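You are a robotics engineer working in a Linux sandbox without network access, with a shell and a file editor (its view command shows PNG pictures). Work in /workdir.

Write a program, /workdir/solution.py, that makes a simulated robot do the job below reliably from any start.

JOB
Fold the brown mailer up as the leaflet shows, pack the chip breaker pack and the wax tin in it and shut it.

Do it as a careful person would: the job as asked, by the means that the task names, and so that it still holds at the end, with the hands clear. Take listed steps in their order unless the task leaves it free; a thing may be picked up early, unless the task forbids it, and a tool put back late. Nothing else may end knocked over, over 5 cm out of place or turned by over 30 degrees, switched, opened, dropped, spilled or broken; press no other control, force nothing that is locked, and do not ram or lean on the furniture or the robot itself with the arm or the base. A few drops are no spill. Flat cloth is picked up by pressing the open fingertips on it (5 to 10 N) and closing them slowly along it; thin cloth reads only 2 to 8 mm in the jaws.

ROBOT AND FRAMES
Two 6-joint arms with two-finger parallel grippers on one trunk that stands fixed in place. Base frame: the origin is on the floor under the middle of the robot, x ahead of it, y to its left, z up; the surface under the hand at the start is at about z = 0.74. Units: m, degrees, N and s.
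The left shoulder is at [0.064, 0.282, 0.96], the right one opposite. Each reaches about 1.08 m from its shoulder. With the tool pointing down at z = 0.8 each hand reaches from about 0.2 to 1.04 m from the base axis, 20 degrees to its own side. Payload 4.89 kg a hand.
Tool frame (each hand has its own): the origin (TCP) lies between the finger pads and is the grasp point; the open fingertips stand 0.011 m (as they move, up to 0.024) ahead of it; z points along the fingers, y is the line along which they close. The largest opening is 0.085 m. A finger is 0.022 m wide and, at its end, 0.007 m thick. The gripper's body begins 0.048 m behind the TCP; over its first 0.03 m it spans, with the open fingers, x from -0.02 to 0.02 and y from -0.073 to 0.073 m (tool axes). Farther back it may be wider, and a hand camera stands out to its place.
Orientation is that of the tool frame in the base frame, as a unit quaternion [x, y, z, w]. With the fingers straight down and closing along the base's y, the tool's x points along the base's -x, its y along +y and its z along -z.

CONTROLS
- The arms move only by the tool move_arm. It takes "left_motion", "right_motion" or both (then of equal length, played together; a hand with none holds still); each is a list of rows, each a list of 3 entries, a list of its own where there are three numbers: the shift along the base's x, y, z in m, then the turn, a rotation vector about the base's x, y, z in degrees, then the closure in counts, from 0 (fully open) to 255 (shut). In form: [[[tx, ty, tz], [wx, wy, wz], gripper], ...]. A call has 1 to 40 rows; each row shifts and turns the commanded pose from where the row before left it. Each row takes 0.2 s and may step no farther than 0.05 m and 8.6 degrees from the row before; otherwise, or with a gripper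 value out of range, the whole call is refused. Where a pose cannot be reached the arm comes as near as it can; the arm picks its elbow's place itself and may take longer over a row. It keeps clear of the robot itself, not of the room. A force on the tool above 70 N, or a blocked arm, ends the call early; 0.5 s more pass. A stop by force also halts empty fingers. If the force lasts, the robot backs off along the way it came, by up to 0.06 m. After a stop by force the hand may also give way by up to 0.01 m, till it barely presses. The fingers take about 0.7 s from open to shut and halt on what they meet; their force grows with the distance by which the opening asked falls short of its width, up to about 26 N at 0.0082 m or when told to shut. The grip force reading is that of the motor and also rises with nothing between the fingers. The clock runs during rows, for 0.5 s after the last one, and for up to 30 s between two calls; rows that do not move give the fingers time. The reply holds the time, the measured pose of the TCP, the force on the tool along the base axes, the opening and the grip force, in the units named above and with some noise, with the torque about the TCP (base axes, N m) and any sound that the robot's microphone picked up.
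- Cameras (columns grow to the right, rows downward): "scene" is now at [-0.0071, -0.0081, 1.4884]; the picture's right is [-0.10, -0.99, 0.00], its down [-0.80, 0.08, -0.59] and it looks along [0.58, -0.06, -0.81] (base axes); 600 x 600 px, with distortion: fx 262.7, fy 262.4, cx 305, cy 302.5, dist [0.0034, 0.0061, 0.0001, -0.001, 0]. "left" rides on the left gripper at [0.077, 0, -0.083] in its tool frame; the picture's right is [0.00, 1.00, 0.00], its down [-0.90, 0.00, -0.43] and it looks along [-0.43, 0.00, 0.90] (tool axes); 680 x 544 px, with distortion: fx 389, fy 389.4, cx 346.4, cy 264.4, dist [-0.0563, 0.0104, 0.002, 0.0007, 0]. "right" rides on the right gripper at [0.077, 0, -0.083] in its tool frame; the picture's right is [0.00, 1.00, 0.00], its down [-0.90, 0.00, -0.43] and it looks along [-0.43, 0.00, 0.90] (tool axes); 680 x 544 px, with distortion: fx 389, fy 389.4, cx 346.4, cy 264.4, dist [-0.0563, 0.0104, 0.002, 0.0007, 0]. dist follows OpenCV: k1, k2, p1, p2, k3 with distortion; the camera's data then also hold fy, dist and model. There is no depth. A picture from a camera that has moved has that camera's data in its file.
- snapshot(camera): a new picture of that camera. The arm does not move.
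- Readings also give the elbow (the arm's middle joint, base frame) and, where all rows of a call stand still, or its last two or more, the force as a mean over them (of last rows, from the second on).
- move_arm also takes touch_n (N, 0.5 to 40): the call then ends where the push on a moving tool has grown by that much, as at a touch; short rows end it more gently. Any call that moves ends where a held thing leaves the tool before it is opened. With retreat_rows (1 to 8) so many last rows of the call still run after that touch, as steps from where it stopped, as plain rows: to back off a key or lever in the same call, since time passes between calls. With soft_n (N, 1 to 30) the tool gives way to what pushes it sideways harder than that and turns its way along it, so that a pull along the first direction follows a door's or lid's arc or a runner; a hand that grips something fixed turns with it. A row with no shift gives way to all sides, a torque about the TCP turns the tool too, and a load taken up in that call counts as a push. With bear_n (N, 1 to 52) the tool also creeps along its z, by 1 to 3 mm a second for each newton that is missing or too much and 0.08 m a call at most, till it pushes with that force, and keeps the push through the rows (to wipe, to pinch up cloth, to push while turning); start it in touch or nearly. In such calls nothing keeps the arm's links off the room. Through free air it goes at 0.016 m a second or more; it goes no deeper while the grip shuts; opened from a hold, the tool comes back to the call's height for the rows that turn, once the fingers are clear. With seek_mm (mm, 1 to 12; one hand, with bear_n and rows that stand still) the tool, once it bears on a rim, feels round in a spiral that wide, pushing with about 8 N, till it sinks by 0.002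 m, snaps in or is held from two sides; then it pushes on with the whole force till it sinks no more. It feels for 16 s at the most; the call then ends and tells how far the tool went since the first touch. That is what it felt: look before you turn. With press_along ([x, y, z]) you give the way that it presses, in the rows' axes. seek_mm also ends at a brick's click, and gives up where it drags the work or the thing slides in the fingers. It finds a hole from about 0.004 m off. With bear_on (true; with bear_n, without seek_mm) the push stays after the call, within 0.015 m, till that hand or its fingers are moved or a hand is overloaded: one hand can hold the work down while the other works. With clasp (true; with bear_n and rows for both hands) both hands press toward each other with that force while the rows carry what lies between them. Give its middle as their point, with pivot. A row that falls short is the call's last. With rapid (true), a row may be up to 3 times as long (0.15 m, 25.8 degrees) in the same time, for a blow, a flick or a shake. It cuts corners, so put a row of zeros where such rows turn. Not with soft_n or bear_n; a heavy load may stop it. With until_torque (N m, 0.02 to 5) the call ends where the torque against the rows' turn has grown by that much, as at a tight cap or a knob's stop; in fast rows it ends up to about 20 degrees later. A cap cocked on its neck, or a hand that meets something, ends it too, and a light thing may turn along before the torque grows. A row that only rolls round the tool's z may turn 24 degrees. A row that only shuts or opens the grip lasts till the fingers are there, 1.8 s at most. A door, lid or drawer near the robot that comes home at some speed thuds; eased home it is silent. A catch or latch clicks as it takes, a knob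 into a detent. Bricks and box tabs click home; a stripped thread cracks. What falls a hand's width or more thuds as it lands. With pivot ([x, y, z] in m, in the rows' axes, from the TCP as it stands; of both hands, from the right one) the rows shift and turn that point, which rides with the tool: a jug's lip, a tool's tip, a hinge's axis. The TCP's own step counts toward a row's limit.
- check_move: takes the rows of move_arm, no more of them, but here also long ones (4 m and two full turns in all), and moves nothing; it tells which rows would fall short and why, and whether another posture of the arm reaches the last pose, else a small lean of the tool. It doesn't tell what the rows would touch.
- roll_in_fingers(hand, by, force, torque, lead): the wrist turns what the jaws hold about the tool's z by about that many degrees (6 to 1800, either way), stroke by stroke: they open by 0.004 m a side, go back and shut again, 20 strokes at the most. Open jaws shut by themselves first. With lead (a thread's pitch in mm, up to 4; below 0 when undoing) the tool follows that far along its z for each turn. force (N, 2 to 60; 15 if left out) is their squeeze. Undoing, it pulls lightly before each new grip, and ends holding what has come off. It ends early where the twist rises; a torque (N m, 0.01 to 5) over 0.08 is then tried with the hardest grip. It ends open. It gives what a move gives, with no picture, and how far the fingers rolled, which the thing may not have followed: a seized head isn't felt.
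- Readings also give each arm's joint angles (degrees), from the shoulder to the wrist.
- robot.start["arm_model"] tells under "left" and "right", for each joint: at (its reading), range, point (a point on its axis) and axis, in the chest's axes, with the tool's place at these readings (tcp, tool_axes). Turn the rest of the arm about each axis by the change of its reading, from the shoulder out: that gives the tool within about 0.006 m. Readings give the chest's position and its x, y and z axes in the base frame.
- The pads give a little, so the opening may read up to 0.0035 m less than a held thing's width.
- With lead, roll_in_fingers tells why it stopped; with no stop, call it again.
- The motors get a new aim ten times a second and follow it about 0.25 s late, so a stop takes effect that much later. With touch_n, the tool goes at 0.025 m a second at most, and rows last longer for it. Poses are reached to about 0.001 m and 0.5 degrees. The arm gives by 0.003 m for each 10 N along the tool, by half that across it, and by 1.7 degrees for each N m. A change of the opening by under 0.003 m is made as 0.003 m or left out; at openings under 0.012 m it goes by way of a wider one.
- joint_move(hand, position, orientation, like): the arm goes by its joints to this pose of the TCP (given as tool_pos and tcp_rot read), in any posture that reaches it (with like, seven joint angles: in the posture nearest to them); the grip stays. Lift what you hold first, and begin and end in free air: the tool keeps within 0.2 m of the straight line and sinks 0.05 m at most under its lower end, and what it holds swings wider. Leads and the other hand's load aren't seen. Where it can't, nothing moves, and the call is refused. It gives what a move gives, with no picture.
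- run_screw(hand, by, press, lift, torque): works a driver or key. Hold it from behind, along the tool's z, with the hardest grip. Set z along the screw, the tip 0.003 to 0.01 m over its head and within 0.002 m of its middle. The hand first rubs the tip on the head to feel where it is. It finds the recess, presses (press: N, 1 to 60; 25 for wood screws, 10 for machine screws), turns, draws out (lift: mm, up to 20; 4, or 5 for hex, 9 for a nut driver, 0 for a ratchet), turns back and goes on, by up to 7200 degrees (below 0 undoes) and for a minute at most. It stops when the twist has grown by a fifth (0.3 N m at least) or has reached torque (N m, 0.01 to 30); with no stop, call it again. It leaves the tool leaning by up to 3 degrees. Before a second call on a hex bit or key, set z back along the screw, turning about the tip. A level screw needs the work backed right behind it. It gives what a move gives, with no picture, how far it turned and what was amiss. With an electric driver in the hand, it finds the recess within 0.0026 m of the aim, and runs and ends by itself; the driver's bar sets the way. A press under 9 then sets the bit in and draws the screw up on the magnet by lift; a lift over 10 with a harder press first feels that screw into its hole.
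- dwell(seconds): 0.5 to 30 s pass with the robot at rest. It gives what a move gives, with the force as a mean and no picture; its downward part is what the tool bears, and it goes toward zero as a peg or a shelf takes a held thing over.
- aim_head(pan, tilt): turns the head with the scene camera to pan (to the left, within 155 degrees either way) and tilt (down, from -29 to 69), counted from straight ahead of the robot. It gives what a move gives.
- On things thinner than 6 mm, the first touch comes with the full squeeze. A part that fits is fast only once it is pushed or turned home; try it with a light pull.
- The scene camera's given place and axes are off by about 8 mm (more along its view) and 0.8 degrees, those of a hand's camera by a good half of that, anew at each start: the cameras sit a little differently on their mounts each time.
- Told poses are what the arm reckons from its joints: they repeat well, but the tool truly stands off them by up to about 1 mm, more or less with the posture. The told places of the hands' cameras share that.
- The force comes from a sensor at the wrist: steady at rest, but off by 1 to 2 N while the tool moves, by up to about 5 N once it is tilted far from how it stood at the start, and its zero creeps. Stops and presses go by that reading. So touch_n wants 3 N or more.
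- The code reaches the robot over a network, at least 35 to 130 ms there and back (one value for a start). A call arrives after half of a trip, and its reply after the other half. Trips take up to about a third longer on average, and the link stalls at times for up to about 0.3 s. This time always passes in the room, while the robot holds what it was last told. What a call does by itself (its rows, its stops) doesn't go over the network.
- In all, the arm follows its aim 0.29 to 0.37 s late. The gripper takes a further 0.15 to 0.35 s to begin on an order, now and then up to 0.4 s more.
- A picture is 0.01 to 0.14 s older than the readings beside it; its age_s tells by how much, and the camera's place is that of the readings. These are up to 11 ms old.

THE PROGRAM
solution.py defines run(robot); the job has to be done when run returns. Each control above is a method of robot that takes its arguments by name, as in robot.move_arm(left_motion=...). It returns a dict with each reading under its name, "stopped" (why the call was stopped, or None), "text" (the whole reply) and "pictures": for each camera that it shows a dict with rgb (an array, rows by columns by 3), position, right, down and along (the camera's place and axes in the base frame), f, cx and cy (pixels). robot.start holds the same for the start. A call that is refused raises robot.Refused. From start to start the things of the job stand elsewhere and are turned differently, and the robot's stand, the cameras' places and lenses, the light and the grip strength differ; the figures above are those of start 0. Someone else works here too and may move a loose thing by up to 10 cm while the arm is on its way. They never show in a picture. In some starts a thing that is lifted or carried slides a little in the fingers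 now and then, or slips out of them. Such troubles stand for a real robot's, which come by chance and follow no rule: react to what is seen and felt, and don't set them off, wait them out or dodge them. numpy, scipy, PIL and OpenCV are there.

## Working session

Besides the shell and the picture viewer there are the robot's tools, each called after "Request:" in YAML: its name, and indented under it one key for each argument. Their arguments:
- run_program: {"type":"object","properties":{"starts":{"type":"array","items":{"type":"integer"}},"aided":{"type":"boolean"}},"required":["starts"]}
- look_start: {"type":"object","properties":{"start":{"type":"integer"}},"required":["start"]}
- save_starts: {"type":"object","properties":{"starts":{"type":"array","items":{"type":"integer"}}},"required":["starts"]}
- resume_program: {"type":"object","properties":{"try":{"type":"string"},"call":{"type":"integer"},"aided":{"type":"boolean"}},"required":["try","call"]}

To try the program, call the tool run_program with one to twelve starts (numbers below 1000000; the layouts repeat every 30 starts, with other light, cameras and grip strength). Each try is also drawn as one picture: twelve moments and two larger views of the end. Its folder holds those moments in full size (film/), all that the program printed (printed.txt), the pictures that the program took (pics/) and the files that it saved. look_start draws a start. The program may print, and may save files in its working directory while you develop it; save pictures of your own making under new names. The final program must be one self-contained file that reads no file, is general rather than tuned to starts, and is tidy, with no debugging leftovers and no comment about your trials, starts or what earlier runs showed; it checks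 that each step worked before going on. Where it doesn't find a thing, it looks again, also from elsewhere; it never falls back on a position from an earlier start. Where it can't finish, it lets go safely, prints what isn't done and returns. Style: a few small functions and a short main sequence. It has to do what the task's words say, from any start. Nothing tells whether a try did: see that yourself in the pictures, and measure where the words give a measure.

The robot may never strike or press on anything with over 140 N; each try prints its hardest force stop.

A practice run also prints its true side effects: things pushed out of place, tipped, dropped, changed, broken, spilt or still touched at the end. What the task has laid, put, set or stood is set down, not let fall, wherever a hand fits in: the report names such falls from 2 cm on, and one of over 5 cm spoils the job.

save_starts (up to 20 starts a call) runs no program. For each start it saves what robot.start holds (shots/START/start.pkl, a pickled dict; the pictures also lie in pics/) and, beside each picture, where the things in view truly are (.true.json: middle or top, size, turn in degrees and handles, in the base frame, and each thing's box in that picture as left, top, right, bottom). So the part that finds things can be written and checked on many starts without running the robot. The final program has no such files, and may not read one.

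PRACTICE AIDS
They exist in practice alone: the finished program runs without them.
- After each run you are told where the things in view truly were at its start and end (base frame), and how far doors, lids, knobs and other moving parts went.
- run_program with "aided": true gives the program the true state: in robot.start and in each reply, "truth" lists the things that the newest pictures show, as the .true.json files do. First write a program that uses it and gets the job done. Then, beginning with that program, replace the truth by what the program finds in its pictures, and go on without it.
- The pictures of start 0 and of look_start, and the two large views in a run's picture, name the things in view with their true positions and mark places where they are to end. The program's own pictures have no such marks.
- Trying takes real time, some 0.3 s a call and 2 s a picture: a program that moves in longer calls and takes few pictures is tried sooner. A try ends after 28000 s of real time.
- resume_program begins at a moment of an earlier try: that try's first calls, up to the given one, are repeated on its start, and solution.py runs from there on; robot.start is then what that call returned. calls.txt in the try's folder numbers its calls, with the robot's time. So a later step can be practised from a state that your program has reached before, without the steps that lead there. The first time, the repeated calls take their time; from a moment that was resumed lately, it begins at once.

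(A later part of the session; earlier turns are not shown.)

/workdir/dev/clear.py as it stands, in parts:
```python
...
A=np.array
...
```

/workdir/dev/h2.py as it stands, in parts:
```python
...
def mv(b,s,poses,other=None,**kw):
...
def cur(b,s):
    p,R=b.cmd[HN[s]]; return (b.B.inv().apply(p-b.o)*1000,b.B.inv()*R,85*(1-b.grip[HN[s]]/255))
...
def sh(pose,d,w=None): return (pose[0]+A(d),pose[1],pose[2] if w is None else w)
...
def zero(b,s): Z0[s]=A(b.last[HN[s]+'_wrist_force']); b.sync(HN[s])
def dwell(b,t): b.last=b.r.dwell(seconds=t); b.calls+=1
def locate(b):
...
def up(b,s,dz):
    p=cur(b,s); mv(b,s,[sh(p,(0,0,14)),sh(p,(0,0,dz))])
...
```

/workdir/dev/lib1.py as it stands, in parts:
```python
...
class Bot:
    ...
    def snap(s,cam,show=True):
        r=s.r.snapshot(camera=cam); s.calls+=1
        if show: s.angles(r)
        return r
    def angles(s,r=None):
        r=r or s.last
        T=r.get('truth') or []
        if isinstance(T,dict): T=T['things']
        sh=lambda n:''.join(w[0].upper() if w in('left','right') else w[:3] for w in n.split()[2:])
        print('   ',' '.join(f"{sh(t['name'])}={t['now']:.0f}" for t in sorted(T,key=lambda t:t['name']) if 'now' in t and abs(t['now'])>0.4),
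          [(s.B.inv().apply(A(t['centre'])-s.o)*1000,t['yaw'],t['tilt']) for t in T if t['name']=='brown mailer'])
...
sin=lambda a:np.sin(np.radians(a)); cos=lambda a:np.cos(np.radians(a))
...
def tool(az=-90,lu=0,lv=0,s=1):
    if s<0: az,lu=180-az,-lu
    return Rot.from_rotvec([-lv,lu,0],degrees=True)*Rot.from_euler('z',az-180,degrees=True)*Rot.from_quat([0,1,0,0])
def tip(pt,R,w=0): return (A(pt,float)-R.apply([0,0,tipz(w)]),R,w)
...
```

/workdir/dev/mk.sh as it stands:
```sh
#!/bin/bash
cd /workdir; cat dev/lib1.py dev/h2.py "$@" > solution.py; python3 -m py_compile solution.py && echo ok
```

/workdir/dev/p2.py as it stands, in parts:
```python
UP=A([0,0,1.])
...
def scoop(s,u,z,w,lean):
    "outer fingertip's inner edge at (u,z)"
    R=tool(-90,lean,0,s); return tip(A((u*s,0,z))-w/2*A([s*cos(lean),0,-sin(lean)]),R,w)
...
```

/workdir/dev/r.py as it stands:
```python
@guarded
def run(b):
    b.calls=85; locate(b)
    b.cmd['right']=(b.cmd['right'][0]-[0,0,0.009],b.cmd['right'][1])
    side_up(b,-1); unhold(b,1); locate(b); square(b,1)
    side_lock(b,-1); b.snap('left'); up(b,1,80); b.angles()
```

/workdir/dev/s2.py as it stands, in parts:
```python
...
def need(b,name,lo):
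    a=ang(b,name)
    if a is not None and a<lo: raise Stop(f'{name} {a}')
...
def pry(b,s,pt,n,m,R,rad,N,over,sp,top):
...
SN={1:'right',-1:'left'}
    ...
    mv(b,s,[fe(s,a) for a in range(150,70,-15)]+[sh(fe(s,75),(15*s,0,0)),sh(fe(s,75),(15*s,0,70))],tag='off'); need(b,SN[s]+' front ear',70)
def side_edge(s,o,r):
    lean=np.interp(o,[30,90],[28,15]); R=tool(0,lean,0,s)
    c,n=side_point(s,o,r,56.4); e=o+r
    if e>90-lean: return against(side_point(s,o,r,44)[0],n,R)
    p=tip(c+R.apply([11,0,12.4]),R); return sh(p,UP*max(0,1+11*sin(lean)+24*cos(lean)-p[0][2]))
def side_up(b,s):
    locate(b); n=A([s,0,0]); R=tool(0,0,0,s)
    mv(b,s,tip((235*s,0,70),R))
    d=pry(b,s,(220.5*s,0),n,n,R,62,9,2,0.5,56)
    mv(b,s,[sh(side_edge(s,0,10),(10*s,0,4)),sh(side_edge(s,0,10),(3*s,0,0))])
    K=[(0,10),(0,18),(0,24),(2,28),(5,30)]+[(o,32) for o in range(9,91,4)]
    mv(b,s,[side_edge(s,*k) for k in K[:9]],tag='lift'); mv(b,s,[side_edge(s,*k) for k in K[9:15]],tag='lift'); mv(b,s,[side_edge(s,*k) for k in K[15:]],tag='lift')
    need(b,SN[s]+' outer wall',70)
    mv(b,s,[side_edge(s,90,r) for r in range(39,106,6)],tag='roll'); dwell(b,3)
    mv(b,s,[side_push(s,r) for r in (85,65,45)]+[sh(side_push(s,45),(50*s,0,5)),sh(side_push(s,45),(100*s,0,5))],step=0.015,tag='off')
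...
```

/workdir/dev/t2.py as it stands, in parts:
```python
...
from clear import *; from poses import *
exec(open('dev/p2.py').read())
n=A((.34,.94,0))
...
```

Request:
resume_program:
  try: "runs/022_start1"
  call: 85
  aided: true

```text
start 1: the program ran to its end; ended at 250 s after 11 calls; force stops 0; side effects: mailer is still touched; picture: runs/028_start1/film.png
truly, at the start (base frame, m): brown mailer middle [0.402, -0.019, 0.741], turned -88.0 degrees; chip breaker pack middle [0.592, 0.2, 0.748], turned -13.0 degrees; brown mailer inside top [0.406, -0.019, 0.743], turned -88.0 degrees; wax tin middle [0.635, -0.208, 0.748], turned 15.0 degrees; brown mailer left lid wing middle [0.564, 0.096, 0.741], turned to 0.0 degrees (shut 90.0, open 0.0); brown mailer left back ear middle [0.48, 0.103, 0.741], turned to 0.0 degrees (shut 90.0, open 0.0); brown mailer left wall top middle [0.396, 0.142, 0.741], turned to 0.0 degrees (shut 90.0, open 0.0); brown mailer left inner wall middle [0.395, 0.174, 0.741], turned to 0.0 degrees (shut 90.0, open 0.0); brown mailer left outer wall middle [0.397, 0.109, 0.741], turned to -0.0 degrees (shut 90.0, open 0.0); brown mailer lid middle [0.567, -0.013, 0.741], turned to -0.0 degrees (shut 90.0, open 0.0); brown mailer back wall middle [0.486, -0.016, 0.741], turned to -0.0 degrees (shut 90.0, open 0.0); mailer leaflet middle [0.806, -0.058, 0.873], turned -89.0 degrees; brown mailer tuck flap middle [0.645, -0.01, 0.741], turned to -0.0 degrees (shut 90.0, open 0.0); brown mailer right lid wing middle [0.572, -0.121, 0.741], turned to 0.0 degrees (shut 90.0, open 0.0); ball of twine middle [0.855, -0.36, 0.775], turned -90.0 degrees; brown mailer left front ear middle [0.315, 0.097, 0.741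], turned to -0.0 degrees (shut 90.0, open 0.0)
truly, at the end (base frame, m): brown mailer middle [0.409, -0.019, 0.741], turned -87.0 degrees; chip breaker pack middle [0.592, 0.2, 0.748], turned -13.0 degrees; brown mailer inside top [0.413, -0.019, 0.743], turned -87.0 degrees; brown mailer front wall middle [0.345, -0.022, 0.769], turned to 71.4 degrees (shut 90.0, open 0.0); brown mailer back wall middle [0.472, -0.016, 0.77], turned to 71.3 degrees (shut 90.0, open 0.0); brown mailer right front ear middle [0.372, -0.116, 0.776], turned to 89.7 degrees (shut 90.0, open 0.0); brown mailer right back ear middle [0.453, -0.113, 0.776], turned to 88.8 degrees (shut 90.0, open 0.0); brown mailer left lid wing middle [0.493, 0.093, 0.848], turned to 0.2 degrees (shut 90.0, open 0.0); brown mailer left front ear middle [0.364, 0.073, 0.776], turned to 92.7 degrees (shut 90.0, open 0.0); brown mailer left back ear middle [0.445, 0.078, 0.776], turned to 88.9 degrees (shut 90.0, open 0.0); brown mailer right outer wall middle [0.414, -0.147, 0.742], turned to 0.1 degrees (shut 90.0, open 0.0); brown mailer left inner wall middle [0.401, 0.161, 0.785], turned to 24.7 degrees (shut 90.0, open 0.0); brown mailer left outer wall middle [0.403, 0.107, 0.752], turned to 20.8 degrees (shut 90.0, open 0.0); brown mailer lid middle [0.497, -0.015, 0.847], turned to 1.0 degrees (shut 90.0, open 0.0); brown mailer left wall top middle [0.402, 0.137, 0.764], turned to -0.7 degrees (shut 90.0, open 0.0); brown mailer right wall top middle [0.416, -0.18, 0.742], turned to -0.0 degrees (shut 90.0, open 0.0)
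truly, parts that move: brown mailer left lid wing turns from 90 (shut) to 0 (open) degrees: 0 at the start, 0 to 0.2 on the way, 0.2 at the end; brown mailer left back ear turns from 90 (shut) to 0 (open) degrees: 0 at the start, 0 to 88.9 on the way, 88.9 at the end; brown mailer left wall top turns from 90 (shut) to 0 (open) degrees: 0 at the start, -0.7 to 11.2 on the way, -0.7 at the end; brown mailer left inner wall turns from 90 (shut) to 0 (open) degrees: 0 at the start, 0 to 51.5 on the way, 24.7 at the end; brown mailer left outer wall turns from 90 (shut) to 0 (open) degrees: -0 at the start, -0.1 to 20.8 on the way, 20.8 at the end; brown mailer lid turns from 90 (shut) to 0 (open) degrees: -0 at the start, -0 to 1 on the way, 1 at the end; brown mailer back wall turns from 90 (shut) to 0 (open) degrees: -0 at the start, -0 to 71.3 on the way, 71.3 at the end; brown mailer tuck flap turns from 90 (shut) to 0 (open) degrees: -0 at the start, -0 to -0 on the way, -0 at the end
```

```bash
cd /workdir; d=$(ls -d runs/* | tail -1); cat $d/log.txt
```

```text
frame [408. -19.] -87.8 5
frame [408. -19.] -87.8 5
   lean table 1 5.5 [-0.9 -1.5  5.7] [-239.8    0.1   -0.1]
   lean seat 2 11.4 [-12.1   1.8  -0.2] [-232.5   -0.7    0.4]
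#92 pry l at [-203.6   -0.4   51.9] err [-2.1 -0.1  2.3] F [-5.3  0.7  5.9] op 0.0  
    bacwal=71 frowal=71 Lbacear=89 Lfroear=93 Linnwal=50 Lwaltop=11 lid=1 Rbacear=89 Rfroear=90 [(array([-0., -0.,  1.]), -87.0, 0)]
   radial 7.4
#94 back l at [-241.2   -0.5    3.7] err [-1.  -0.1  0.5] F [ 0.1 -0.1  0.6] op 0.0  
    bacwal=71 frowal=71 Lbacear=89 Lfroear=93 Linnwal=26 lid=1 Rbacear=89 Rfroear=90 Rlidwin=1 [(array([0., 1., 1.]), -87.0, 0)]
#96 lift l at [-85.    0.2 109.8] err [-1.1  0.2  0.1] F [-0.  -1.1  0.2] op 0.0  
    bacwal=71 frowal=71 Lbacear=89 Lfroear=93 Linnwal=25 Loutwal=21 Lwaltop=-1 lid=1 Rbacear=89 Rfroear=90 [(array([0., 1., 1.]), -87.0, 0)]
STOP left outer wall 20.8
```

```bash
cd /workdir; sed -n 10,22p runs/023_start1/log.txt | cut -c1-170; cat > dev/t3.py <<'E'
import sys; sys.path.insert(0,'dev')
from clear import *; from poses import *
exec(open('dev/p2.py').read())
src=open('dev/s2.py').read(); exec(src[src.index('def side_edge'):src.index('def side_up')])
K=[(0,10),(0,18),(0,24),(2,28),(5,30)]+[(o,32) for o in range(9,91,4)]
for k in K:
    p,R,w=side_edge(1,*k); t=p+R.apply([-11,0,24])
    e=lambda o,t_,i:A([98.3,0,1.5])+sum(L*A([cos(a),0,sin(a)]) for L,a in((59.1,o),(6.7,o+t_),(56.4,o+t_+i)))
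    print(k,t.round(1),e(k[0],6,k[1]-6).round(1),e(k[0]-8,8,42).round(1))
E
python3 dev/t3.py
```

```text
#95 lift l at [-199.1   -0.2   55. ] err [-1.2 -0.2  0.3] F [-1.5 -1.5  0.1] op 0.0  
    bacwal=71 frowal=71 Lbacear=89 Lfroear=93 Linnwal=37 Loutwal=14 Lwaltop=8 lid=1 Rbacear=89 Rfroear=90 Rlidwin=1 [(array([0., 1., 1.]), -87.0, 0)]
#96 lift l at [-166.4   -0.9   89.6] err [-1.3 -0.9  0.2] F [-1.2 -1.   0.4] op 0.0  
    bacwal=71 frowal=71 Lbacear=89 Lfroear=93 Linnwal=40 Loutwal=37 Lwaltop=9 lid=1 Rbacear=89 Rfroear=90 Rlidwin=1 [(array([0., 1., 1.]), -87.0, 0)]
#97 lift l at [-83.5  -0.6 110.1] err [-0.8 -0.7  0.6] F [-1.1 -1.5  1.3] op 0.0  
    bacwal=71 frowal=71 Lbacear=89 Lfroear=93 Linnwal=46 Loutwal=71 Lwaltop=11 lid=1 Rbacear=89 Rfroear=90 Rlidwin=1 [(array([0., 1., 1.]), -87.0, 0)]
#98 roll l at [-49.9  -0.4  61.1] err [-1.4 -0.5  0.9] F [ 0.1 -0.4  2.3] op 0.0  
    bacwal=71 frowal=71 Lbacear=89 Lfroear=93 Linnwal=98 Loutwal=82 Lwaltop=13 lid=1 Rbacear=89 Rfroear=90 Rlidwin=1 [(array([0., 1., 1.]), -87.0, 0)]
#100 off l at [-171.4   -0.9  109.4] err [-1.3 -0.9  0.9] F [ 0.5 -1.   0.3] op 0.0  
    bacwal=71 frowal=71 Lbacear=89 Lfroear=93 Linnwal=55 Loutwal=44 Lwaltop=1 lid=1 Rbacear=89 Rfroear=90 Rlidwin=1 [(array([0., 1., 1.]), -87.0, 0)]
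    bacwal=71 frowal=71 Lbacear=89 Lfroear=93 Linnwal=55 Loutwal=44 Lwaltop=1 lid=1 Rbacear=89 Rfroear=90 [(array([0., 1., 1.]), -87.0, 0)]
== lock L 101
#103 sweep l at [-104.3   -0.4   86.4] err [-0.9 -0.4  0.8] F [-0.3 -1.1  1.1] op 49.9  Traceback (most recent call last):
  File "/workdir/dev/t3.py", line 7, in <module>
    p,R,w=side_edge(1,*k); t=p+R.apply([-11,0,24])
          ~~~~~~~~~^^^^^^
  File "<string>", line 5, in side_edge
NameError: name 'sh' is not defined. Did you mean: 's'?
```

```bash
cd /workdir; cat >> dev/s2.py <<'E'
def flap_point(s,outer,top,inner,r):
    d=lambda a:A([s*cos(a),0,sin(a)]); e=outer+top+inner
    return A([98.3*s,0,1.5])+59.1*d(outer)+6.7*d(outer+top)+r*d(e)+1.5*d(e-90)
def side_edge(s,outer,top,inner,r=41):
    lean=np.interp(outer,[40,90],[28,15]); R=tool(0,lean,0,s)
    if outer+top+inner>90-lean: return tip(flap_point(s,outer,top,inner,r)+R.apply([11,0,0]),R)
    p=tip(flap_point(s,outer,top,inner,56.4)+R.apply([11,0,56.4-r]),R)
    return sh(p,UP*max(0,1+11*sin(lean)+24*cos(lean)-p[0][2]))
def crown(s,outer,top):
    R=tool(0,np.interp(outer+top,[40,90,140],[28,15,0]),0,s); return tip(flap_point(s,outer,top,28,9)+R.apply([11,0,0]),R)
def side_up(b,s):
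    locate(b); n=A([s,0,0]); R=tool(0,0,0,s)
    mv(b,s,tip((235*s,0,70),R))
    d=pry(b,s,(220.5*s,0),n,n,R,62,9,2,0.5,56)
    mv(b,s,[sh(side_edge(s,0,0,10),(10*s,0,4)),sh(side_edge(s,0,0,10),(3*s,0,0))])
    K=[(0,0,18),(0,0,24),(1,2,28),(3,4,31),(6,6,34),(10,7,36)]+[(o,8+o/30,35+o/7) for o in range(14,80,4)]
    for k in (K[:7],K[7:13],K[13:]): mv(b,s,[side_edge(s,*q) for q in k],tag='lift')
    need(b,SN[s]+' outer wall',60)
    mv(b,s,[side_edge(s,o,4,30) for o in (75,60,45)]+[sh(crown(s,32,0),(12*s,0,10)),crown(s,32,0)],step=0.012,tag='down')
    mv(b,s,[crown(s,o,o/20) for o in range(38,91,4)],tag='up')
    for ts in ((12,20),(30,40),(50,62)):
        mv(b,s,[crown(s,90,t) for t in ts],step=0.002,tag=f'crown{ts[-1]}')
    p=cur(b,s)
    for d in (4,8,12,15): mv(b,s,sh(p,(0,0,-d)),step=0.002,tag=f'flat{d}')
    dwell(b,6)
    mv(b,s,[sh(p,(0,0,0)),sh(p,(10*s,0,12)),sh(p,(50*s,0,40)),sh(p,(120*s,0,45))],step=0.015,tag='off')
E
dev/mk.sh dev/p2.py dev/s2.py dev/r.py
```

```text
ok
```

Request:
resume_program:
  try: "runs/022_start1"
  call: 85
  aided: true

```text
start 1: the program ran to its end; ended at 350 s after 44 calls; force stops 0; side effects: none; picture: runs/029_start1/film.png
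truly, at the start (base frame, m): brown mailer middle [0.402, -0.019, 0.741], turned -88.0 degrees; chip breaker pack middle [0.592, 0.2, 0.748], turned -13.0 degrees; brown mailer inside top [0.406, -0.019, 0.743], turned -88.0 degrees; wax tin middle [0.635, -0.208, 0.748], turned 15.0 degrees; brown mailer left lid wing middle [0.564, 0.096, 0.741], turned to 0.0 degrees (shut 90.0, open 0.0); brown mailer left back ear middle [0.48, 0.103, 0.741], turned to 0.0 degrees (shut 90.0, open 0.0); brown mailer left wall top middle [0.396, 0.142, 0.741], turned to 0.0 degrees (shut 90.0, open 0.0); brown mailer left inner wall middle [0.395, 0.174, 0.741], turned to 0.0 degrees (shut 90.0, open 0.0); brown mailer left outer wall middle [0.397, 0.109, 0.741], turned to -0.0 degrees (shut 90.0, open 0.0); brown mailer lid middle [0.567, -0.013, 0.741], turned to -0.0 degrees (shut 90.0, open 0.0); brown mailer back wall middle [0.486, -0.016, 0.741], turned to -0.0 degrees (shut 90.0, open 0.0); mailer leaflet middle [0.806, -0.058, 0.873], turned -89.0 degrees; brown mailer tuck flap middle [0.645, -0.01, 0.741], turned to -0.0 degrees (shut 90.0, open 0.0); brown mailer right lid wing middle [0.572, -0.121, 0.741], turned to 0.0 degrees (shut 90.0, open 0.0); ball of twine middle [0.855, -0.36, 0.775], turned -90.0 degrees; brown mailer left front ear middle [0.315, 0.097, 0.741], turned to -0.0 degrees (shut 90.0, open 0.0)
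truly, at the end (base frame, m): brown mailer middle [0.409, -0.018, 0.741], turned -88.0 degrees; chip breaker pack middle [0.592, 0.2, 0.748], turned -13.0 degrees; brown mailer inside top [0.413, -0.017, 0.743], turned -88.0 degrees; brown mailer left inner wall middle [0.405, 0.087, 0.807], turned to 49.6 degrees (shut 90.0, open 0.0); brown mailer left wall top middle [0.404, 0.114, 0.792], turned to 52.5 degrees (shut 90.0, open 0.0); brown mailer left lid wing middle [0.482, 0.094, 0.851], turned to 0.2 degrees (shut 90.0, open 0.0); brown mailer right lid wing middle [0.492, -0.123, 0.851], turned to -0.7 degrees (shut 90.0, open 0.0); brown mailer left back ear middle [0.442, 0.079, 0.774], turned to 88.1 degrees (shut 90.0, open 0.0); brown mailer left front ear middle [0.369, 0.076, 0.774], turned to 88.6 degrees (shut 90.0, open 0.0); brown mailer left outer wall middle [0.404, 0.098, 0.765], turned to 53.7 degrees (shut 90.0, open 0.0); brown mailer right front ear middle [0.377, -0.115, 0.774], turned to 87.7 degrees (shut 90.0, open 0.0); brown mailer right back ear middle [0.449, -0.112, 0.774], turned to 87.5 degrees (shut 90.0, open 0.0); brown mailer lid middle [0.487, -0.014, 0.85], turned to -1.1 degrees (shut 90.0, open 0.0); brown mailer tuck flap middle [0.504, -0.014, 0.927], turned to 1.2 degrees (shut 90.0, open 0.0); brown mailer back wall middle [0.469, -0.015, 0.771], turned to 78.2 degrees (shut 90.0, open 0.0); brown mailer front wall middle [0.35, -0.02, 0.77], turned to 79.0 degrees (shut 90.0, open 0.0)
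truly, parts that move: brown mailer left lid wing turns from 90 (shut) to 0 (open) degrees: 0 at the start, 0 to 0.2 on the way, 0.2 at the end; brown mailer left back ear turns from 90 (shut) to 0 (open) degrees: 0 at the start, 0 to 115.1 on the way, 88.1 at the end; brown mailer left wall top turns from 90 (shut) to 0 (open) degrees: 0 at the start, 0 to 98 on the way, 52.5 at the end; brown mailer left inner wall turns from 90 (shut) to 0 (open) degrees: 0 at the start, 0 to 86 on the way, 49.6 at the end; brown mailer left outer wall turns from 90 (shut) to 0 (open) degrees: -0 at the start, -0.1 to 97.8 on the way, 53.7 at the end; brown mailer lid turns from 90 (shut) to 0 (open) degrees: -0 at the start, -4.7 to 1 on the way, -1.1 at the end; brown mailer back wall turns from 90 (shut) to 0 (open) degrees: -0 at the start, -0 to 87.7 on the way, 78.2 at the end; brown mailer tuck flap turns from 90 (shut) to 0 (open) degrees: -0 at the start, -0 to 1.3 on the way, 1.2 at the end
```

```bash
cd /workdir; d=$(ls -d runs/* | tail -1); cat $d/log.txt | sed -E 's/ (R[a-z]+|lid|L(bac|fro)ear)=-?[0-9]+//g; s/array//'
```

```text
frame [408. -19.] -87.8 5
frame [408. -19.] -87.8 5
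   lean table 1 5.5 [-0.3 -1.3  4.5] [-239.4   -0.1   -0.1]
   lean seat 1 10.2 [-9.2 -0.2 -0.5] [-232.6   -0.9    0.3]
#91 pry l at [-204.3   -0.4   51.3] err [-1.9 -1.1  1.5] F [-4.9  0.7  5.2] op 0.0  
    bacwal=71 frowal=71 Linnwal=49 Lwaltop=11 [(([-0., -0.,  1.]), -88.0, 0)]
   radial 6.6
#93 back l at [-242.3   -0.3    3.6] err [-1.2 -0.9  0.1] F [0.8 0.4 0.4] op 0.0  
    bacwal=71 frowal=71 Linnwal=25 [(([0., 1., 1.]), -88.0, 0)]
#95 lift l at [-195.5   -1.4   47.6] err [-1.3 -1.4  0.2] F [-1.4 -1.4  0.2] op 0.0  
    bacwal=71 frowal=71 Linnwal=39 Loutwal=13 Lwaltop=7 [(([0., 1., 1.]), -88.0, 0)]
#96 lift l at [-163.7   -1.3   78.8] err [-1.4 -1.4  0.2] F [-1.  -1.4  0.4] op 0.0  
    bacwal=71 frowal=71 Linnwal=43 Loutwal=35 Lwaltop=10 [(([0., 1., 1.]), -88.0, 0)]
#97 lift l at [-95.2  -1.5  93.5] err [-2.  -1.6  0.7] F [-0.8 -0.6  1.4] op 0.0  
    bacwal=71 frowal=71 Linnwal=46 Loutwal=76 Lwaltop=11 [(([0., 1., 1.]), -88.0, 0)]
#98 down l at [-170.4   -1.7   38.3] err [-0.7 -1.7  0. ] F [ 0.  -1.8  0.9] op 0.0  
    bacwal=71 frowal=71 Linnwal=26 Loutwal=35 Lwaltop=1 [(([0., 1., 1.]), -88.0, 0)]
#99 up l at [-105.8   -1.    73.2] err [-1.1 -1.   0.1] F [-1.2 -1.5  0.8] op 0.0  
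    bacwal=71 frowal=71 Linnwal=26 Loutwal=90 Lwaltop=2 [(([0., 1., 1.]), -87.0, 0)]
#100 crown20 l at [-102.5   -0.7   73. ] err [-1.4 -0.7  0.7] F [-1.5 -0.7  1.9] op 0.0  
    bacwal=71 frowal=71 Linnwal=27 Loutwal=93 Lwaltop=4 [(([0., 1., 1.]), -88.0, 0)]
#101 crown40 l at [-98.8  -0.5  71.4] err [-1.5 -0.5  1.5] F [-1.6 -0.2  4.4] op 0.0  
    bacwal=71 frowal=71 Linnwal=29 Loutwal=96 Lwaltop=6 [(([0., 1., 1.]), -88.0, 0)]
#102 crown62 l at [-94.7  -0.8  69.9] err [-0.5 -0.9  4.6] F [-0.7 -0.9 11.9] op 0.0  
    bacwal=70 frowal=70 Linnwal=41 Loutwal=98 Lwaltop=12 [(([0., 1., 1.]), -88.0, 0)]
#103 flat4 l at [-93.7  -0.5  66.9] err [ 0.4 -0.6  5.6] F [ 1.8 -1.5 12.9] op 0.0  
    bacwal=69 frowal=70 Linnwal=48 Loutwal=96 Lwaltop=31 [(([0., 1., 1.]), -88.0, 0)]
#104 flat8 l at [-93.8  -0.5  64.7] err [ 0.3 -0.6  7.4] F [ 1.1 -1.9 18.5] op 0.0  
    bacwal=69 frowal=70 Linnwal=37 Loutwal=94 Lwaltop=52 [(([0., 1., 1.]), -88.0, 0)]
#105 flat12 l at [-93.4  -0.3  64.2] err [ 0.6 -0.4 10.9] F [ 1.8 -4.3 26.8] op 0.0  
    bacwal=69 frowal=70 Linnwal=36 Loutwal=94 Lwaltop=57 [(([0., 1., 1.]), -88.0, 0)]
#106 flat15 l at [-92.2  -0.4  63.7] err [ 1.7 -0.6 13.4] F [ 2.2 -6.1 32.8] op 0.0  
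    bacwal=70 frowal=70 Linnwal=35 Loutwal=95 Lwaltop=59 [(([0., 1., 1.]), -88.0, 0)]
#108 off l at [-215.5   -0.3  110.7] err [-1.2 -0.3  0.4] F [ 0.7  0.1 -0.2] op 0.0  
    bacwal=69 frowal=70 Linnwal=26 Loutwal=53 Lwaltop=35 [(([0., 1., 1.]), -88.0, 0)]
frame [409. -19.] -87.8 5
#111 sq0 r at [94.4  0.7 53.8] err [-0.2  0.7  1.3] F [ 1.2 -0.7  3.6] op 61.6  
    bacwal=70 frowal=71 Linnwal=26 Loutwal=53 Lwaltop=35 [(([0., 0., 1.]), -88.0, 0)]
#112 sq78 r at [94.5  0.7 52.1] err [-0.3  0.6  1.5] F [1.3 0.  5. ] op 44.9  
    bacwal=81 frowal=82 Linnwal=26 Loutwal=53 Lwaltop=34 [(([0., 0., 1.]), -88.0, 0)]
#113 sq84 r at [94.4  0.4 51.1] err [-0.5  0.4  2. ] F [0.8 0.2 5.8] op 31.9  
    bacwal=86 frowal=86 Linnwal=26 Loutwal=53 Lwaltop=34 [(([0., 0., 1.]), -88.0, 0)]
#114 sq88 r at [94.2  0.8 50. ] err [-0.7  0.6  2.6] F [ 1.5 -2.   8.5] op 24.8  
    bacwal=88 frowal=88 Linnwal=26 Loutwal=53 Lwaltop=34 [(([0., 0., 1.]), -88.0, 0)]
#116 scoop l at [-66.2   0.8  77.3] err [-0.8  0.8  0.6] F [-0.9 -2.7  1.6] op 85.2  
    bacwal=88 Linnwal=26 Loutwal=87 Lwaltop=34 [(([0., 0., 2.]), -88.0, 0)]
#117 close l at [-80.1   0.7  72.1] err [-1.1  0.6  0.6] F [ 0.2 -2.4  1.2] op 60.4  
    bacwal=88 frowal=88 Linnwal=26 Loutwal=86 Lwaltop=34 [(([0., 0., 2.]), -88.0, 0)]
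#118 roll130 l at [-84.4   0.8  43.2] err [-1.   0.7  1.6] F [ 0.4 -0.2  3.1] op 35.2  
    bacwal=88 frowal=88 Linnwal=46 Loutwal=90 Lwaltop=77 [(([0., 0., 1.]), -88.0, 0)]
#119 roll150 l at [-89.    0.8  39.8] err [-0.9  0.9  2. ] F [ 0.5 -0.   3.1] op 22.3  
    bacwal=88 frowal=88 Linnwal=49 Loutwal=90 Lwaltop=98 [(([0., 0., 1.]), -88.0, 0)]
#120 roll170 l at [-92.6   0.8  38.8] err [0.4 0.7 1.4] F [5.4 0.2 2.8] op 17.3  
    bacwal=88 frowal=88 Linnwal=62 Loutwal=89 Lwaltop=98 [(([0., 0., 1.]), -88.0, 0)]
#121 roll180 l at [-95.2   0.9  39.8] err [0.  0.8 2. ] F [ 3.2 -0.7  3.3] op 13.9  
    bacwal=88 frowal=88 Linnwal=85 Loutwal=89 Lwaltop=82 [(([-1.,  0.,  1.]), -88.0, 0)]
#122 squeeze l at [-95.1   0.9  39.8] err [0.1 0.8 2. ] F [ 3.9 -0.8  3.1] op 13.9  
    bacwal=88 frowal=88 Linnwal=85 Loutwal=89 Lwaltop=82 [(([-1.,  0.,  1.]), -88.0, 0)]
#123 down4 l at [-95.1   0.9  39.8] err [0.1 0.8 6. ] F [ 3.  -1.8 11.6] op 13.9  
    bacwal=88 frowal=88 Linnwal=86 Loutwal=89 Lwaltop=82 [(([-1.,  0.,  1.]), -88.0, 0)]
#124 down8 l at [-95.2   1.   39.8] err [ 0.   0.9 10. ] F [ 1.8 -4.2 22.2] op 13.9  
    bacwal=88 frowal=88 Linnwal=86 Loutwal=89 Lwaltop=82 [(([-1.,  0.,  1.]), -88.0, 0)]
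#125 down12 l at [-95.2   1.   39.8] err [ 0.   0.9 14. ] F [-0.6 -7.2 34.8] op 13.9  
    bacwal=88 frowal=88 Linnwal=86 Loutwal=89 Lwaltop=82 [(([-1.,  0.,  1.]), -88.0, 0)]
#126 open l at [-95.5   0.8  39.4] err [-0.3  0.7 13.6] F [ 0.5 -0.5  0.6] op 60.7  
  SHORT left 13.647213329376141 126
    bacwal=88 frowal=88 Linnwal=57 Loutwal=81 Lwaltop=65 [(([-1.,  0.,  1.]), -88.0, 0)]
#127 up l at [-96.9   0.4  98.3] err [-1.5  0.3  0.5] F [ 0.9 -0.  -0.2] op 60.4  
    Linnwal=50 Loutwal=54 Lwaltop=52 [(([-1.,  0.,  2.]), -88.0, 0)]
    Linnwal=50 Loutwal=54 Lwaltop=52 [(([-1.,  0.,  2.]), -88.0, 0)]
    bacwal=78 frowal=79 Linnwal=50 Loutwal=54 Lwaltop=52 tucfla=1 [(([-1.,  0.,  1.]), -88.0, 0)]
```

```bash
cd /workdir; cat >> dev/p2.py <<'E'
def roll_pose(s,roll):
    top=np.interp(roll,[60,145,180],[34,98,80]); c=flap_point(s,90,top,roll-top,45); z=min(c[2],np.interp(roll,[60,112],[50,42]))
    du,dz=100.3-c[0]*s,c[2]-z
    return scoop(s,100.3,z,np.hypot(du,dz),np.degrees(np.arctan2(dz,du)))
E
cat >> dev/s2.py <<'E'
def side_roll(b,s):
    for rs in ((60,70,80,90,100,106,112,120,130),(135,140,145,150),(155,160,165,170)):
        mv(b,s,[roll_pose(s,r) for r in rs],step=0.004,tag=f'roll{rs[-1]}')
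    p=roll_pose(s,180); mv(b,s,[sh(p,(0,0,0),0)]*3,tag='squeeze')
    for d in (4,8,11):
        mv(b,s,sh(p,(0,0,-d),0),step=0.002,tag=f'down{d}')
    mv(b,s,sh(p,(0,0,-2),0)); mv(b,s,sh(p,(0,0,-2),50),tag='open'); mv(b,s,sh(p,(0,0,80),50),tag='up')
E
cat > dev/r.py <<'E'
@guarded
def run(b):
    b.calls=117; locate(b)
    side_roll(b,-1); b.snap('left'); up(b,1,80); b.angles()
E
dev/mk.sh dev/p2.py dev/s2.py dev/r.py
cat > dev/lg.sh <<'E'
#!/bin/bash
cd /workdir; d=$(ls -d runs/* | tail -1); cat $d/log.txt | sed -E "s/ (${1:-zzz})=-?[0-9]+//g; s/array//; s/ err \[[^]]*\]//; s/ +/ /g"; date
E
chmod +x dev/lg.sh
```

```text
ok
```

Request:
resume_program:
  try: "runs/029_start1"
  call: 117
  aided: true

```text
start 1: the program ran to its end; ended at 351 s after 12 calls; force stops 0; side effects: none; picture: runs/030_start1/film.png
truly, at the start (base frame, m): brown mailer middle [0.402, -0.019, 0.741], turned -88.0 degrees; chip breaker pack middle [0.592, 0.2, 0.748], turned -13.0 degrees; brown mailer inside top [0.406, -0.019, 0.743], turned -88.0 degrees; wax tin middle [0.635, -0.208, 0.748], turned 15.0 degrees; brown mailer left lid wing middle [0.564, 0.096, 0.741], turned to 0.0 degrees (shut 90.0, open 0.0); brown mailer left back ear middle [0.48, 0.103, 0.741], turned to 0.0 degrees (shut 90.0, open 0.0); brown mailer left wall top middle [0.396, 0.142, 0.741], turned to 0.0 degrees (shut 90.0, open 0.0); brown mailer left inner wall middle [0.395, 0.174, 0.741], turned to 0.0 degrees (shut 90.0, open 0.0); brown mailer left outer wall middle [0.397, 0.109, 0.741], turned to -0.0 degrees (shut 90.0, open 0.0); brown mailer lid middle [0.567, -0.013, 0.741], turned to -0.0 degrees (shut 90.0, open 0.0); brown mailer back wall middle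 [0.486, -0.016, 0.741], turned to -0.0 degrees (shut 90.0, open 0.0); mailer leaflet middle [0.806, -0.058, 0.873], turned -89.0 degrees; brown mailer tuck flap middle [0.645, -0.01, 0.741], turned to -0.0 degrees (shut 90.0, open 0.0); brown mailer right lid wing middle [0.572, -0.121, 0.741], turned to 0.0 degrees (shut 90.0, open 0.0); ball of twine middle [0.855, -0.36, 0.775], turned -90.0 degrees; brown mailer left front ear middle [0.315, 0.097, 0.741], turned to -0.0 degrees (shut 90.0, open 0.0)
truly, at the end (base frame, m): brown mailer middle [0.409, -0.012, 0.741], turned -87.0 degrees; chip breaker pack middle [0.592, 0.2, 0.748], turned -13.0 degrees; brown mailer inside top [0.413, -0.011, 0.743], turned -87.0 degrees; brown mailer left inner wall middle [0.404, 0.094, 0.81], turned to 43.6 degrees (shut 90.0, open 0.0); brown mailer left lid wing middle [0.482, 0.1, 0.851], turned to 0.2 degrees (shut 90.0, open 0.0); brown mailer left wall top middle [0.403, 0.12, 0.793], turned to 52.9 degrees (shut 90.0, open 0.0); brown mailer right lid wing middle [0.491, -0.117, 0.851], turned to -0.6 degrees (shut 90.0, open 0.0); brown mailer left front ear middle [0.368, 0.082, 0.774], turned to 88.8 degrees (shut 90.0, open 0.0); brown mailer left back ear middle [0.441, 0.086, 0.774], turned to 87.7 degrees (shut 90.0, open 0.0); brown mailer left outer wall middle [0.404, 0.104, 0.765], turned to 53.8 degrees (shut 90.0, open 0.0); brown mailer lid middle [0.486, -0.008, 0.85], turned to -1.0 degrees (shut 90.0, open 0.0); brown mailer right front ear middle [0.377, -0.11, 0.774], turned to 86.1 degrees (shut 90.0, open 0.0); brown mailer right back ear middle [0.45, -0.106, 0.774], turned to 86.5 degrees (shut 90.0, open 0.0); brown mailer front wall middle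 [0.349, -0.014, 0.77], turned to 79.0 degrees (shut 90.0, open 0.0); brown mailer back wall middle [0.469, -0.009, 0.771], turned to 78.2 degrees (shut 90.0, open 0.0); brown mailer tuck flap middle [0.503, -0.007, 0.927], turned to 1.2 degrees (shut 90.0, open 0.0)
truly, parts that move: brown mailer left lid wing turns from 90 (shut) to 0 (open) degrees: 0 at the start, 0 to 0.2 on the way, 0.2 at the end; brown mailer left back ear turns from 90 (shut) to 0 (open) degrees: 0 at the start, 0 to 115.1 on the way, 87.7 at the end; brown mailer left wall top turns from 90 (shut) to 0 (open) degrees: 0 at the start, 0 to 98.5 on the way, 52.9 at the end; brown mailer left inner wall turns from 90 (shut) to 0 (open) degrees: 0 at the start, 0 to 74.2 on the way, 43.6 at the end; brown mailer left outer wall turns from 90 (shut) to 0 (open) degrees: -0 at the start, -0.1 to 97.8 on the way, 53.8 at the end; brown mailer lid turns from 90 (shut) to 0 (open) degrees: -0 at the start, -4.7 to 1 on the way, -1 at the end; brown mailer back wall turns from 90 (shut) to 0 (open) degrees: -0 at the start, -0 to 87.7 on the way, 78.2 at the end; brown mailer tuck flap turns from 90 (shut) to 0 (open) degrees: -0 at the start, -0 to 1.3 on the way, 1.2 at the end
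```

```bash
cd /workdir; dev/lg.sh 'R[a-z]+|lid|L(bac|fro)ear'
```

```text
frame [409. -19.4] -87.7 5
#118 roll130 l at [-77.7 -0.3 33.6] F [-0.2 0. 0.2] op 42.4 t=0.28 stopped in row 16 (left hand): the held thing left the tool; 
 bacwal=87 frowal=88 Linnwal=48 Loutwal=90 Lwaltop=80 [(([ 0.6, -0. , 2. ]), -87.0, 0)]
#119 roll150 l at [-83.8 -0.3 21.4] F [ 1.8 -0.4 2.2] op 32.4 
 bacwal=87 frowal=88 Linnwal=50 Loutwal=90 Lwaltop=98 [(([ 0.6, -0. , 1. ]), -87.0, 0)]
#120 roll170 l at [-89.8 -0.2 20.1] F [ 4.5 -0.7 8.6] op 22.3 
 bacwal=85 frowal=88 Linnwal=66 Loutwal=89 Lwaltop=95 [(([-0.4, 0. , 1. ]), -87.0, 0)]
#121 squeeze l at [-94. 0.4 20.3] F [ 2.3 -0.8 9.9] op 21.6 
 bacwal=86 frowal=88 Linnwal=72 Loutwal=89 Lwaltop=92 [(([-3.4, 0.1, 1. ]), -87.0, 0)]
#122 down4 l at [-94. 0.4 20.3] F [ 0.6 0.6 18. ] op 21.1 
 bacwal=86 frowal=88 Linnwal=72 Loutwal=89 Lwaltop=91 [(([-3.4, 0.1, 1. ]), -87.0, 0)]
#123 down8 l at [-94.2 0.4 20.3] F [-0.7 -3.5 30.1] op 21.1 
 bacwal=85 frowal=88 Linnwal=73 Loutwal=89 Lwaltop=90 [(([-3.4, 0.1, 1. ]), -87.0, 0)]
#124 down11 l at [-94.1 0.5 20.2] F [-2.4 -4.7 37.6] op 21.1 
 bacwal=85 frowal=88 Linnwal=73 Loutwal=89 Lwaltop=90 [(([-3.4, 0.1, 1. ]), -87.0, 0)]
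#126 open l at [-94.4 0.1 20.4] F [1.1 0.1 0.3] op 50.8 
 SHORT left 5.353209715924033 126
 bacwal=85 frowal=88 Linnwal=65 Loutwal=88 Lwaltop=81 [(([-3.4, 0.1, 1. ]), -87.0, 0)]
#127 up l at [-95.3 -0.7 96.9] F [ 0.6 -0.1 0.5] op 50.8 
 Linnwal=44 Loutwal=54 Lwaltop=53 [(([-7.4, 0.3, 1. ]), -87.0, 0)]
 Linnwal=44 Loutwal=54 Lwaltop=53 [(([-7.4, 0.3, 1. ]), -87.0, 0)]
 bacwal=78 frowal=79 Linnwal=44 Loutwal=54 Lwaltop=53 tucfla=1 [(([-7.4, 0.3, 1. ]), -87.0, 0)]
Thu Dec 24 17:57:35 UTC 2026
```

```bash
cd /workdir; cat > dev/r.py <<'E'
@guarded
def run(b):
    b.calls=119; locate(b); s=-1
    for z,w,l in ((20,27,0),(20,23,0),(20.5,19,3),(21,15,5),(21,11,4),(21,0,0)):
        mv(b,s,[scoop(s,100.3,z,w,l)]*2,tag=f'w{w}'); print(b.last['left_gripper_force'],b.last['left_ft_torque'])
    p=cur(b,s)
    for d in (4,8,11):
        mv(b,s,sh(p,(0,0,-d),0),step=0.002,tag=f'down{d}')
    mv(b,s,sh(p,(0,0,-2),0)); mv(b,s,sh(p,(0,0,-2),50),tag='open'); mv(b,s,sh(p,(0,0,80),50),tag='up')
    b.snap('left'); up(b,1,80); b.angles()
E
dev/mk.sh dev/p2.py dev/s2.py dev/r.py
```

```text
ok
```

Request:
resume_program:
  try: "runs/030_start1"
  call: 119
  aided: true

```text
start 1: the program ran to its end; ended at 356 s after 14 calls; force stops 0; side effects: none; picture: runs/031_start1/film.png
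truly, at the start (base frame, m): brown mailer middle [0.402, -0.019, 0.741], turned -88.0 degrees; chip breaker pack middle [0.592, 0.2, 0.748], turned -13.0 degrees; brown mailer inside top [0.406, -0.019, 0.743], turned -88.0 degrees; wax tin middle [0.635, -0.208, 0.748], turned 15.0 degrees; brown mailer left lid wing middle [0.564, 0.096, 0.741], turned to 0.0 degrees (shut 90.0, open 0.0); brown mailer left back ear middle [0.48, 0.103, 0.741], turned to 0.0 degrees (shut 90.0, open 0.0); brown mailer left wall top middle [0.396, 0.142, 0.741], turned to 0.0 degrees (shut 90.0, open 0.0); brown mailer left inner wall middle [0.395, 0.174, 0.741], turned to 0.0 degrees (shut 90.0, open 0.0); brown mailer left outer wall middle [0.397, 0.109, 0.741], turned to -0.0 degrees (shut 90.0, open 0.0); brown mailer lid middle [0.567, -0.013, 0.741], turned to -0.0 degrees (shut 90.0, open 0.0); brown mailer back wall middle [0.486, -0.016, 0.741], turned to -0.0 degrees (shut 90.0, open 0.0); mailer leaflet middle [0.806, -0.058, 0.873], turned -89.0 degrees; brown mailer tuck flap middle [0.645, -0.01, 0.741], turned to -0.0 degrees (shut 90.0, open 0.0); brown mailer right lid wing middle [0.572, -0.121, 0.741], turned to 0.0 degrees (shut 90.0, open 0.0); ball of twine middle [0.855, -0.36, 0.775], turned -90.0 degrees; brown mailer left front ear middle [0.315, 0.097, 0.741], turned to -0.0 degrees (shut 90.0, open 0.0)
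truly, at the end (base frame, m): brown mailer middle [0.409, -0.015, 0.741], turned -87.0 degrees; chip breaker pack middle [0.592, 0.2, 0.748], turned -13.0 degrees; brown mailer inside top [0.413, -0.015, 0.743], turned -87.0 degrees; brown mailer left wall top middle [0.404, 0.08, 0.801], turned to 78.0 degrees (shut 90.0, open 0.0); brown mailer left lid wing middle [0.472, 0.097, 0.852], turned to 0.2 degrees (shut 90.0, open 0.0); brown mailer right lid wing middle [0.483, -0.12, 0.852], turned to -0.6 degrees (shut 90.0, open 0.0); brown mailer left inner wall middle [0.404, 0.077, 0.773], turned to 101.1 degrees (shut 90.0, open 0.0); brown mailer left outer wall middle [0.404, 0.084, 0.771], turned to 89.6 degrees (shut 90.0, open 0.0); brown mailer left front ear middle [0.372, 0.079, 0.771], turned to 89.5 degrees (shut 90.0, open 0.0); brown mailer lid middle [0.478, -0.011, 0.852], turned to -1.1 degrees (shut 90.0, open 0.0); brown mailer right back ear middle [0.448, -0.111, 0.772], turned to 82.2 degrees (shut 90.0, open 0.0); brown mailer right front ear middle [0.382, -0.113, 0.771], turned to 84.3 degrees (shut 90.0, open 0.0); brown mailer tuck flap middle [0.489, -0.011, 0.929], turned to 1.2 degrees (shut 90.0, open 0.0); brown mailer front wall middle [0.353, -0.017, 0.771], turned to 87.2 degrees (shut 90.0, open 0.0); brown mailer back wall middle [0.466, -0.012, 0.771], turned to 82.7 degrees (shut 90.0, open 0.0); brown mailer right outer wall middle [0.415, -0.143, 0.742], turned to 0.1 degrees (shut 90.0, open 0.0)
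truly, parts that move: brown mailer left lid wing turns from 90 (shut) to 0 (open) degrees: 0 at the start, 0 to 0.2 on the way, 0.2 at the end; brown mailer left back ear turns from 90 (shut) to 0 (open) degrees: 0 at the start, 0 to 90 on the way, 89.5 at the end; brown mailer left wall top turns from 90 (shut) to 0 (open) degrees: 0 at the start, 0 to 98.5 on the way, 78 at the end; brown mailer left inner wall turns from 90 (shut) to 0 (open) degrees: 0 at the start, 0 to 101.8 on the way, 101.1 at the end; brown mailer left outer wall turns from 90 (shut) to 0 (open) degrees: -0 at the start, -0 to 90.4 on the way, 89.6 at the end; brown mailer lid turns from 90 (shut) to 0 (open) degrees: -0 at the start, -1.1 to -0 on the way, -1.1 at the end; brown mailer back wall turns from 90 (shut) to 0 (open) degrees: -0 at the start, -0 to 87.7 on the way, 82.7 at the end; brown mailer tuck flap turns from 90 (shut) to 0 (open) degrees: -0 at the start, -0 to 1.2 on the way, 1.2 at the end
```

```bash
cd /workdir; dev/lg.sh 'R[a-z]+|lid|L(bac|fro)ear'
```

```text
frame [408.8 -20.4] -87.3 5
#120 w27 l at [-87.5 0. 19.9] F [-1.3 -0.2 3.2] op 26.8 
 bacwal=87 frowal=88 Linnwal=58 Loutwal=90 Lwaltop=98 [(([-0.4, 0.2, 1. ]), -87.0, 0)]
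2.9 [0.12, -0.03, 0.0]
#121 w23 l at [-88.6 -0.1 20. ] F [1.2 0.1 1.9] op 32.9 
 bacwal=86 frowal=87 Linnwal=60 Loutwal=89 Lwaltop=94 [(([0.6, 0.2, 1. ]), -87.0, 0)]
0.5 [0.07, 0.03, -0.02]
#122 w19 l at [-90.9 -0. 20.9] F [-0.2 -0.2 0.2] op 22.1 
 bacwal=86 frowal=87 Linnwal=68 Loutwal=89 Lwaltop=94 [(([-1.4, 0.3, 2. ]), -87.0, 0)]
7.9 [0.12, -0.13, -0.04]
#123 w15 l at [-92.5 0.1 21.9] F [ 1.7 -0.3 1.2] op 18.0 
 bacwal=86 frowal=87 Linnwal=87 Loutwal=89 Lwaltop=81 [(([-1.4, 0.3, 1. ]), -87.0, 0)]
10.7 [-0.08, -0.13, -0.02]
#124 w11 l at [-94.2 0.2 21.9] F [ 3.3 -0.8 2.9] op 17.3 
 bacwal=86 frowal=88 Linnwal=89 Loutwal=89 Lwaltop=80 [(([-2.4, 0.3, 1. ]), -87.0, 0)]
23.8 [-0.15, -0.15, -0.02]
#125 w0 l at [-99.9 0. 22.6] F [ 2.2 -1. 5.8] op 16.1 
 bacwal=86 frowal=88 Linnwal=94 Loutwal=89 Lwaltop=76 [(([-7.4, 0.5, 1. ]), -87.0, 0)]
24.3 [-0.33, 0.07, -0.06]
#126 down4 l at [-100.1 0. 22.6] F [ 2.3 -3.4 14.7] op 15.6 
 bacwal=86 frowal=88 Linnwal=95 Loutwal=89 Lwaltop=76 [(([-7.4, 0.5, 1. ]), -87.0, 0)]
#127 down8 l at [-100.2 0.1 22.6] F [ 0.5 -5. 27. ] op 15.1 
 bacwal=85 frowal=88 Linnwal=97 Loutwal=90 Lwaltop=74 [(([-7.4, 0.5, 1. ]), -87.0, 0)]
#128 down11 l at [-100.1 0.2 22.6] F [-0.5 -7. 35.3] op 15.1 
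 bacwal=85 frowal=88 Linnwal=98 Loutwal=90 Lwaltop=74 [(([-7.4, 0.5, 1. ]), -87.0, 0)]
#130 open l at [-101.2 0.2 22.6] F [ 0.9 -0.5 0.2] op 50.4 
 bacwal=85 frowal=87 Linnwal=102 Loutwal=90 Lwaltop=77 [(([-5.4, 0.5, 1. ]), -87.0, 0)]
#131 up l at [-100.7 -0.4 100.6] F [0.2 0.5 0.2] op 50.4 
 Linnwal=102 Loutwal=90 Lwaltop=78 [(([-5.4, 0.5, 1. ]), -87.0, 0)]
 Linnwal=101 Loutwal=90 Lwaltop=78 [(([-5.4, 0.5, 1. ]), -87.0, 0)]
 bacwal=83 frowal=87 Linnwal=101 Loutwal=90 Lwaltop=78 tucfla=1 [(([-5.4, 0.5, 1. ]), -87.0, 0)]
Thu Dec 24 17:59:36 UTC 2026
```

```bash
cd /workdir
cat > dev/r.py <<'E'
def pinch(s,u,z,lean,w):
    return tip((u*s,0,z),tool(-90,lean,0,s),w)
@guarded
def run(b):
    b.calls=119; locate(b); s=-1
    mv(b,s,[pinch(s,91,22,-10,33),pinch(s,92,22,-10,28)],tag='tilt')
    for u,l in ((93,-10),(93.5,-7),(94,-4),(94.5,-2),(95,0)):
        mv(b,s,[pinch(s,u,22.5,l,0)]*2,tag=f'l{l}'); print(b.last['left_gripper_force'],b.last['left_ft_torque'],b.last.get('sound'))
    p=cur(b,s)
    for d in (4,8,12,15):
        mv(b,s,sh(p,(0,0,-d),0),step=0.002,tag=f'down{d}');print(b.last.get('sound'))
    print(b.last['text'][:900], list(b.last))
    mv(b,s,sh(p,(0,0,-2),0)); mv(b,s,sh(p,(0,0,-2),40),tag='open'); mv(b,s,sh(p,(0,0,55),40),tag='up')
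    mv(b,s,[tip((95*s,0,80),tool(-90,0,0,s))]*3); zero(b,s)
    for z in (62,58,54,50): mv(b,s,tip((95*s,0,z),tool(-90,0,0,s)),step=0.004,tag=f'top{z}')
    up(b,s,40); b.snap('left'); up(b,1,80); b.angles()
E
dev/mk.sh dev/p2.py dev/s2.py dev/r.py
```

```text
ok
```

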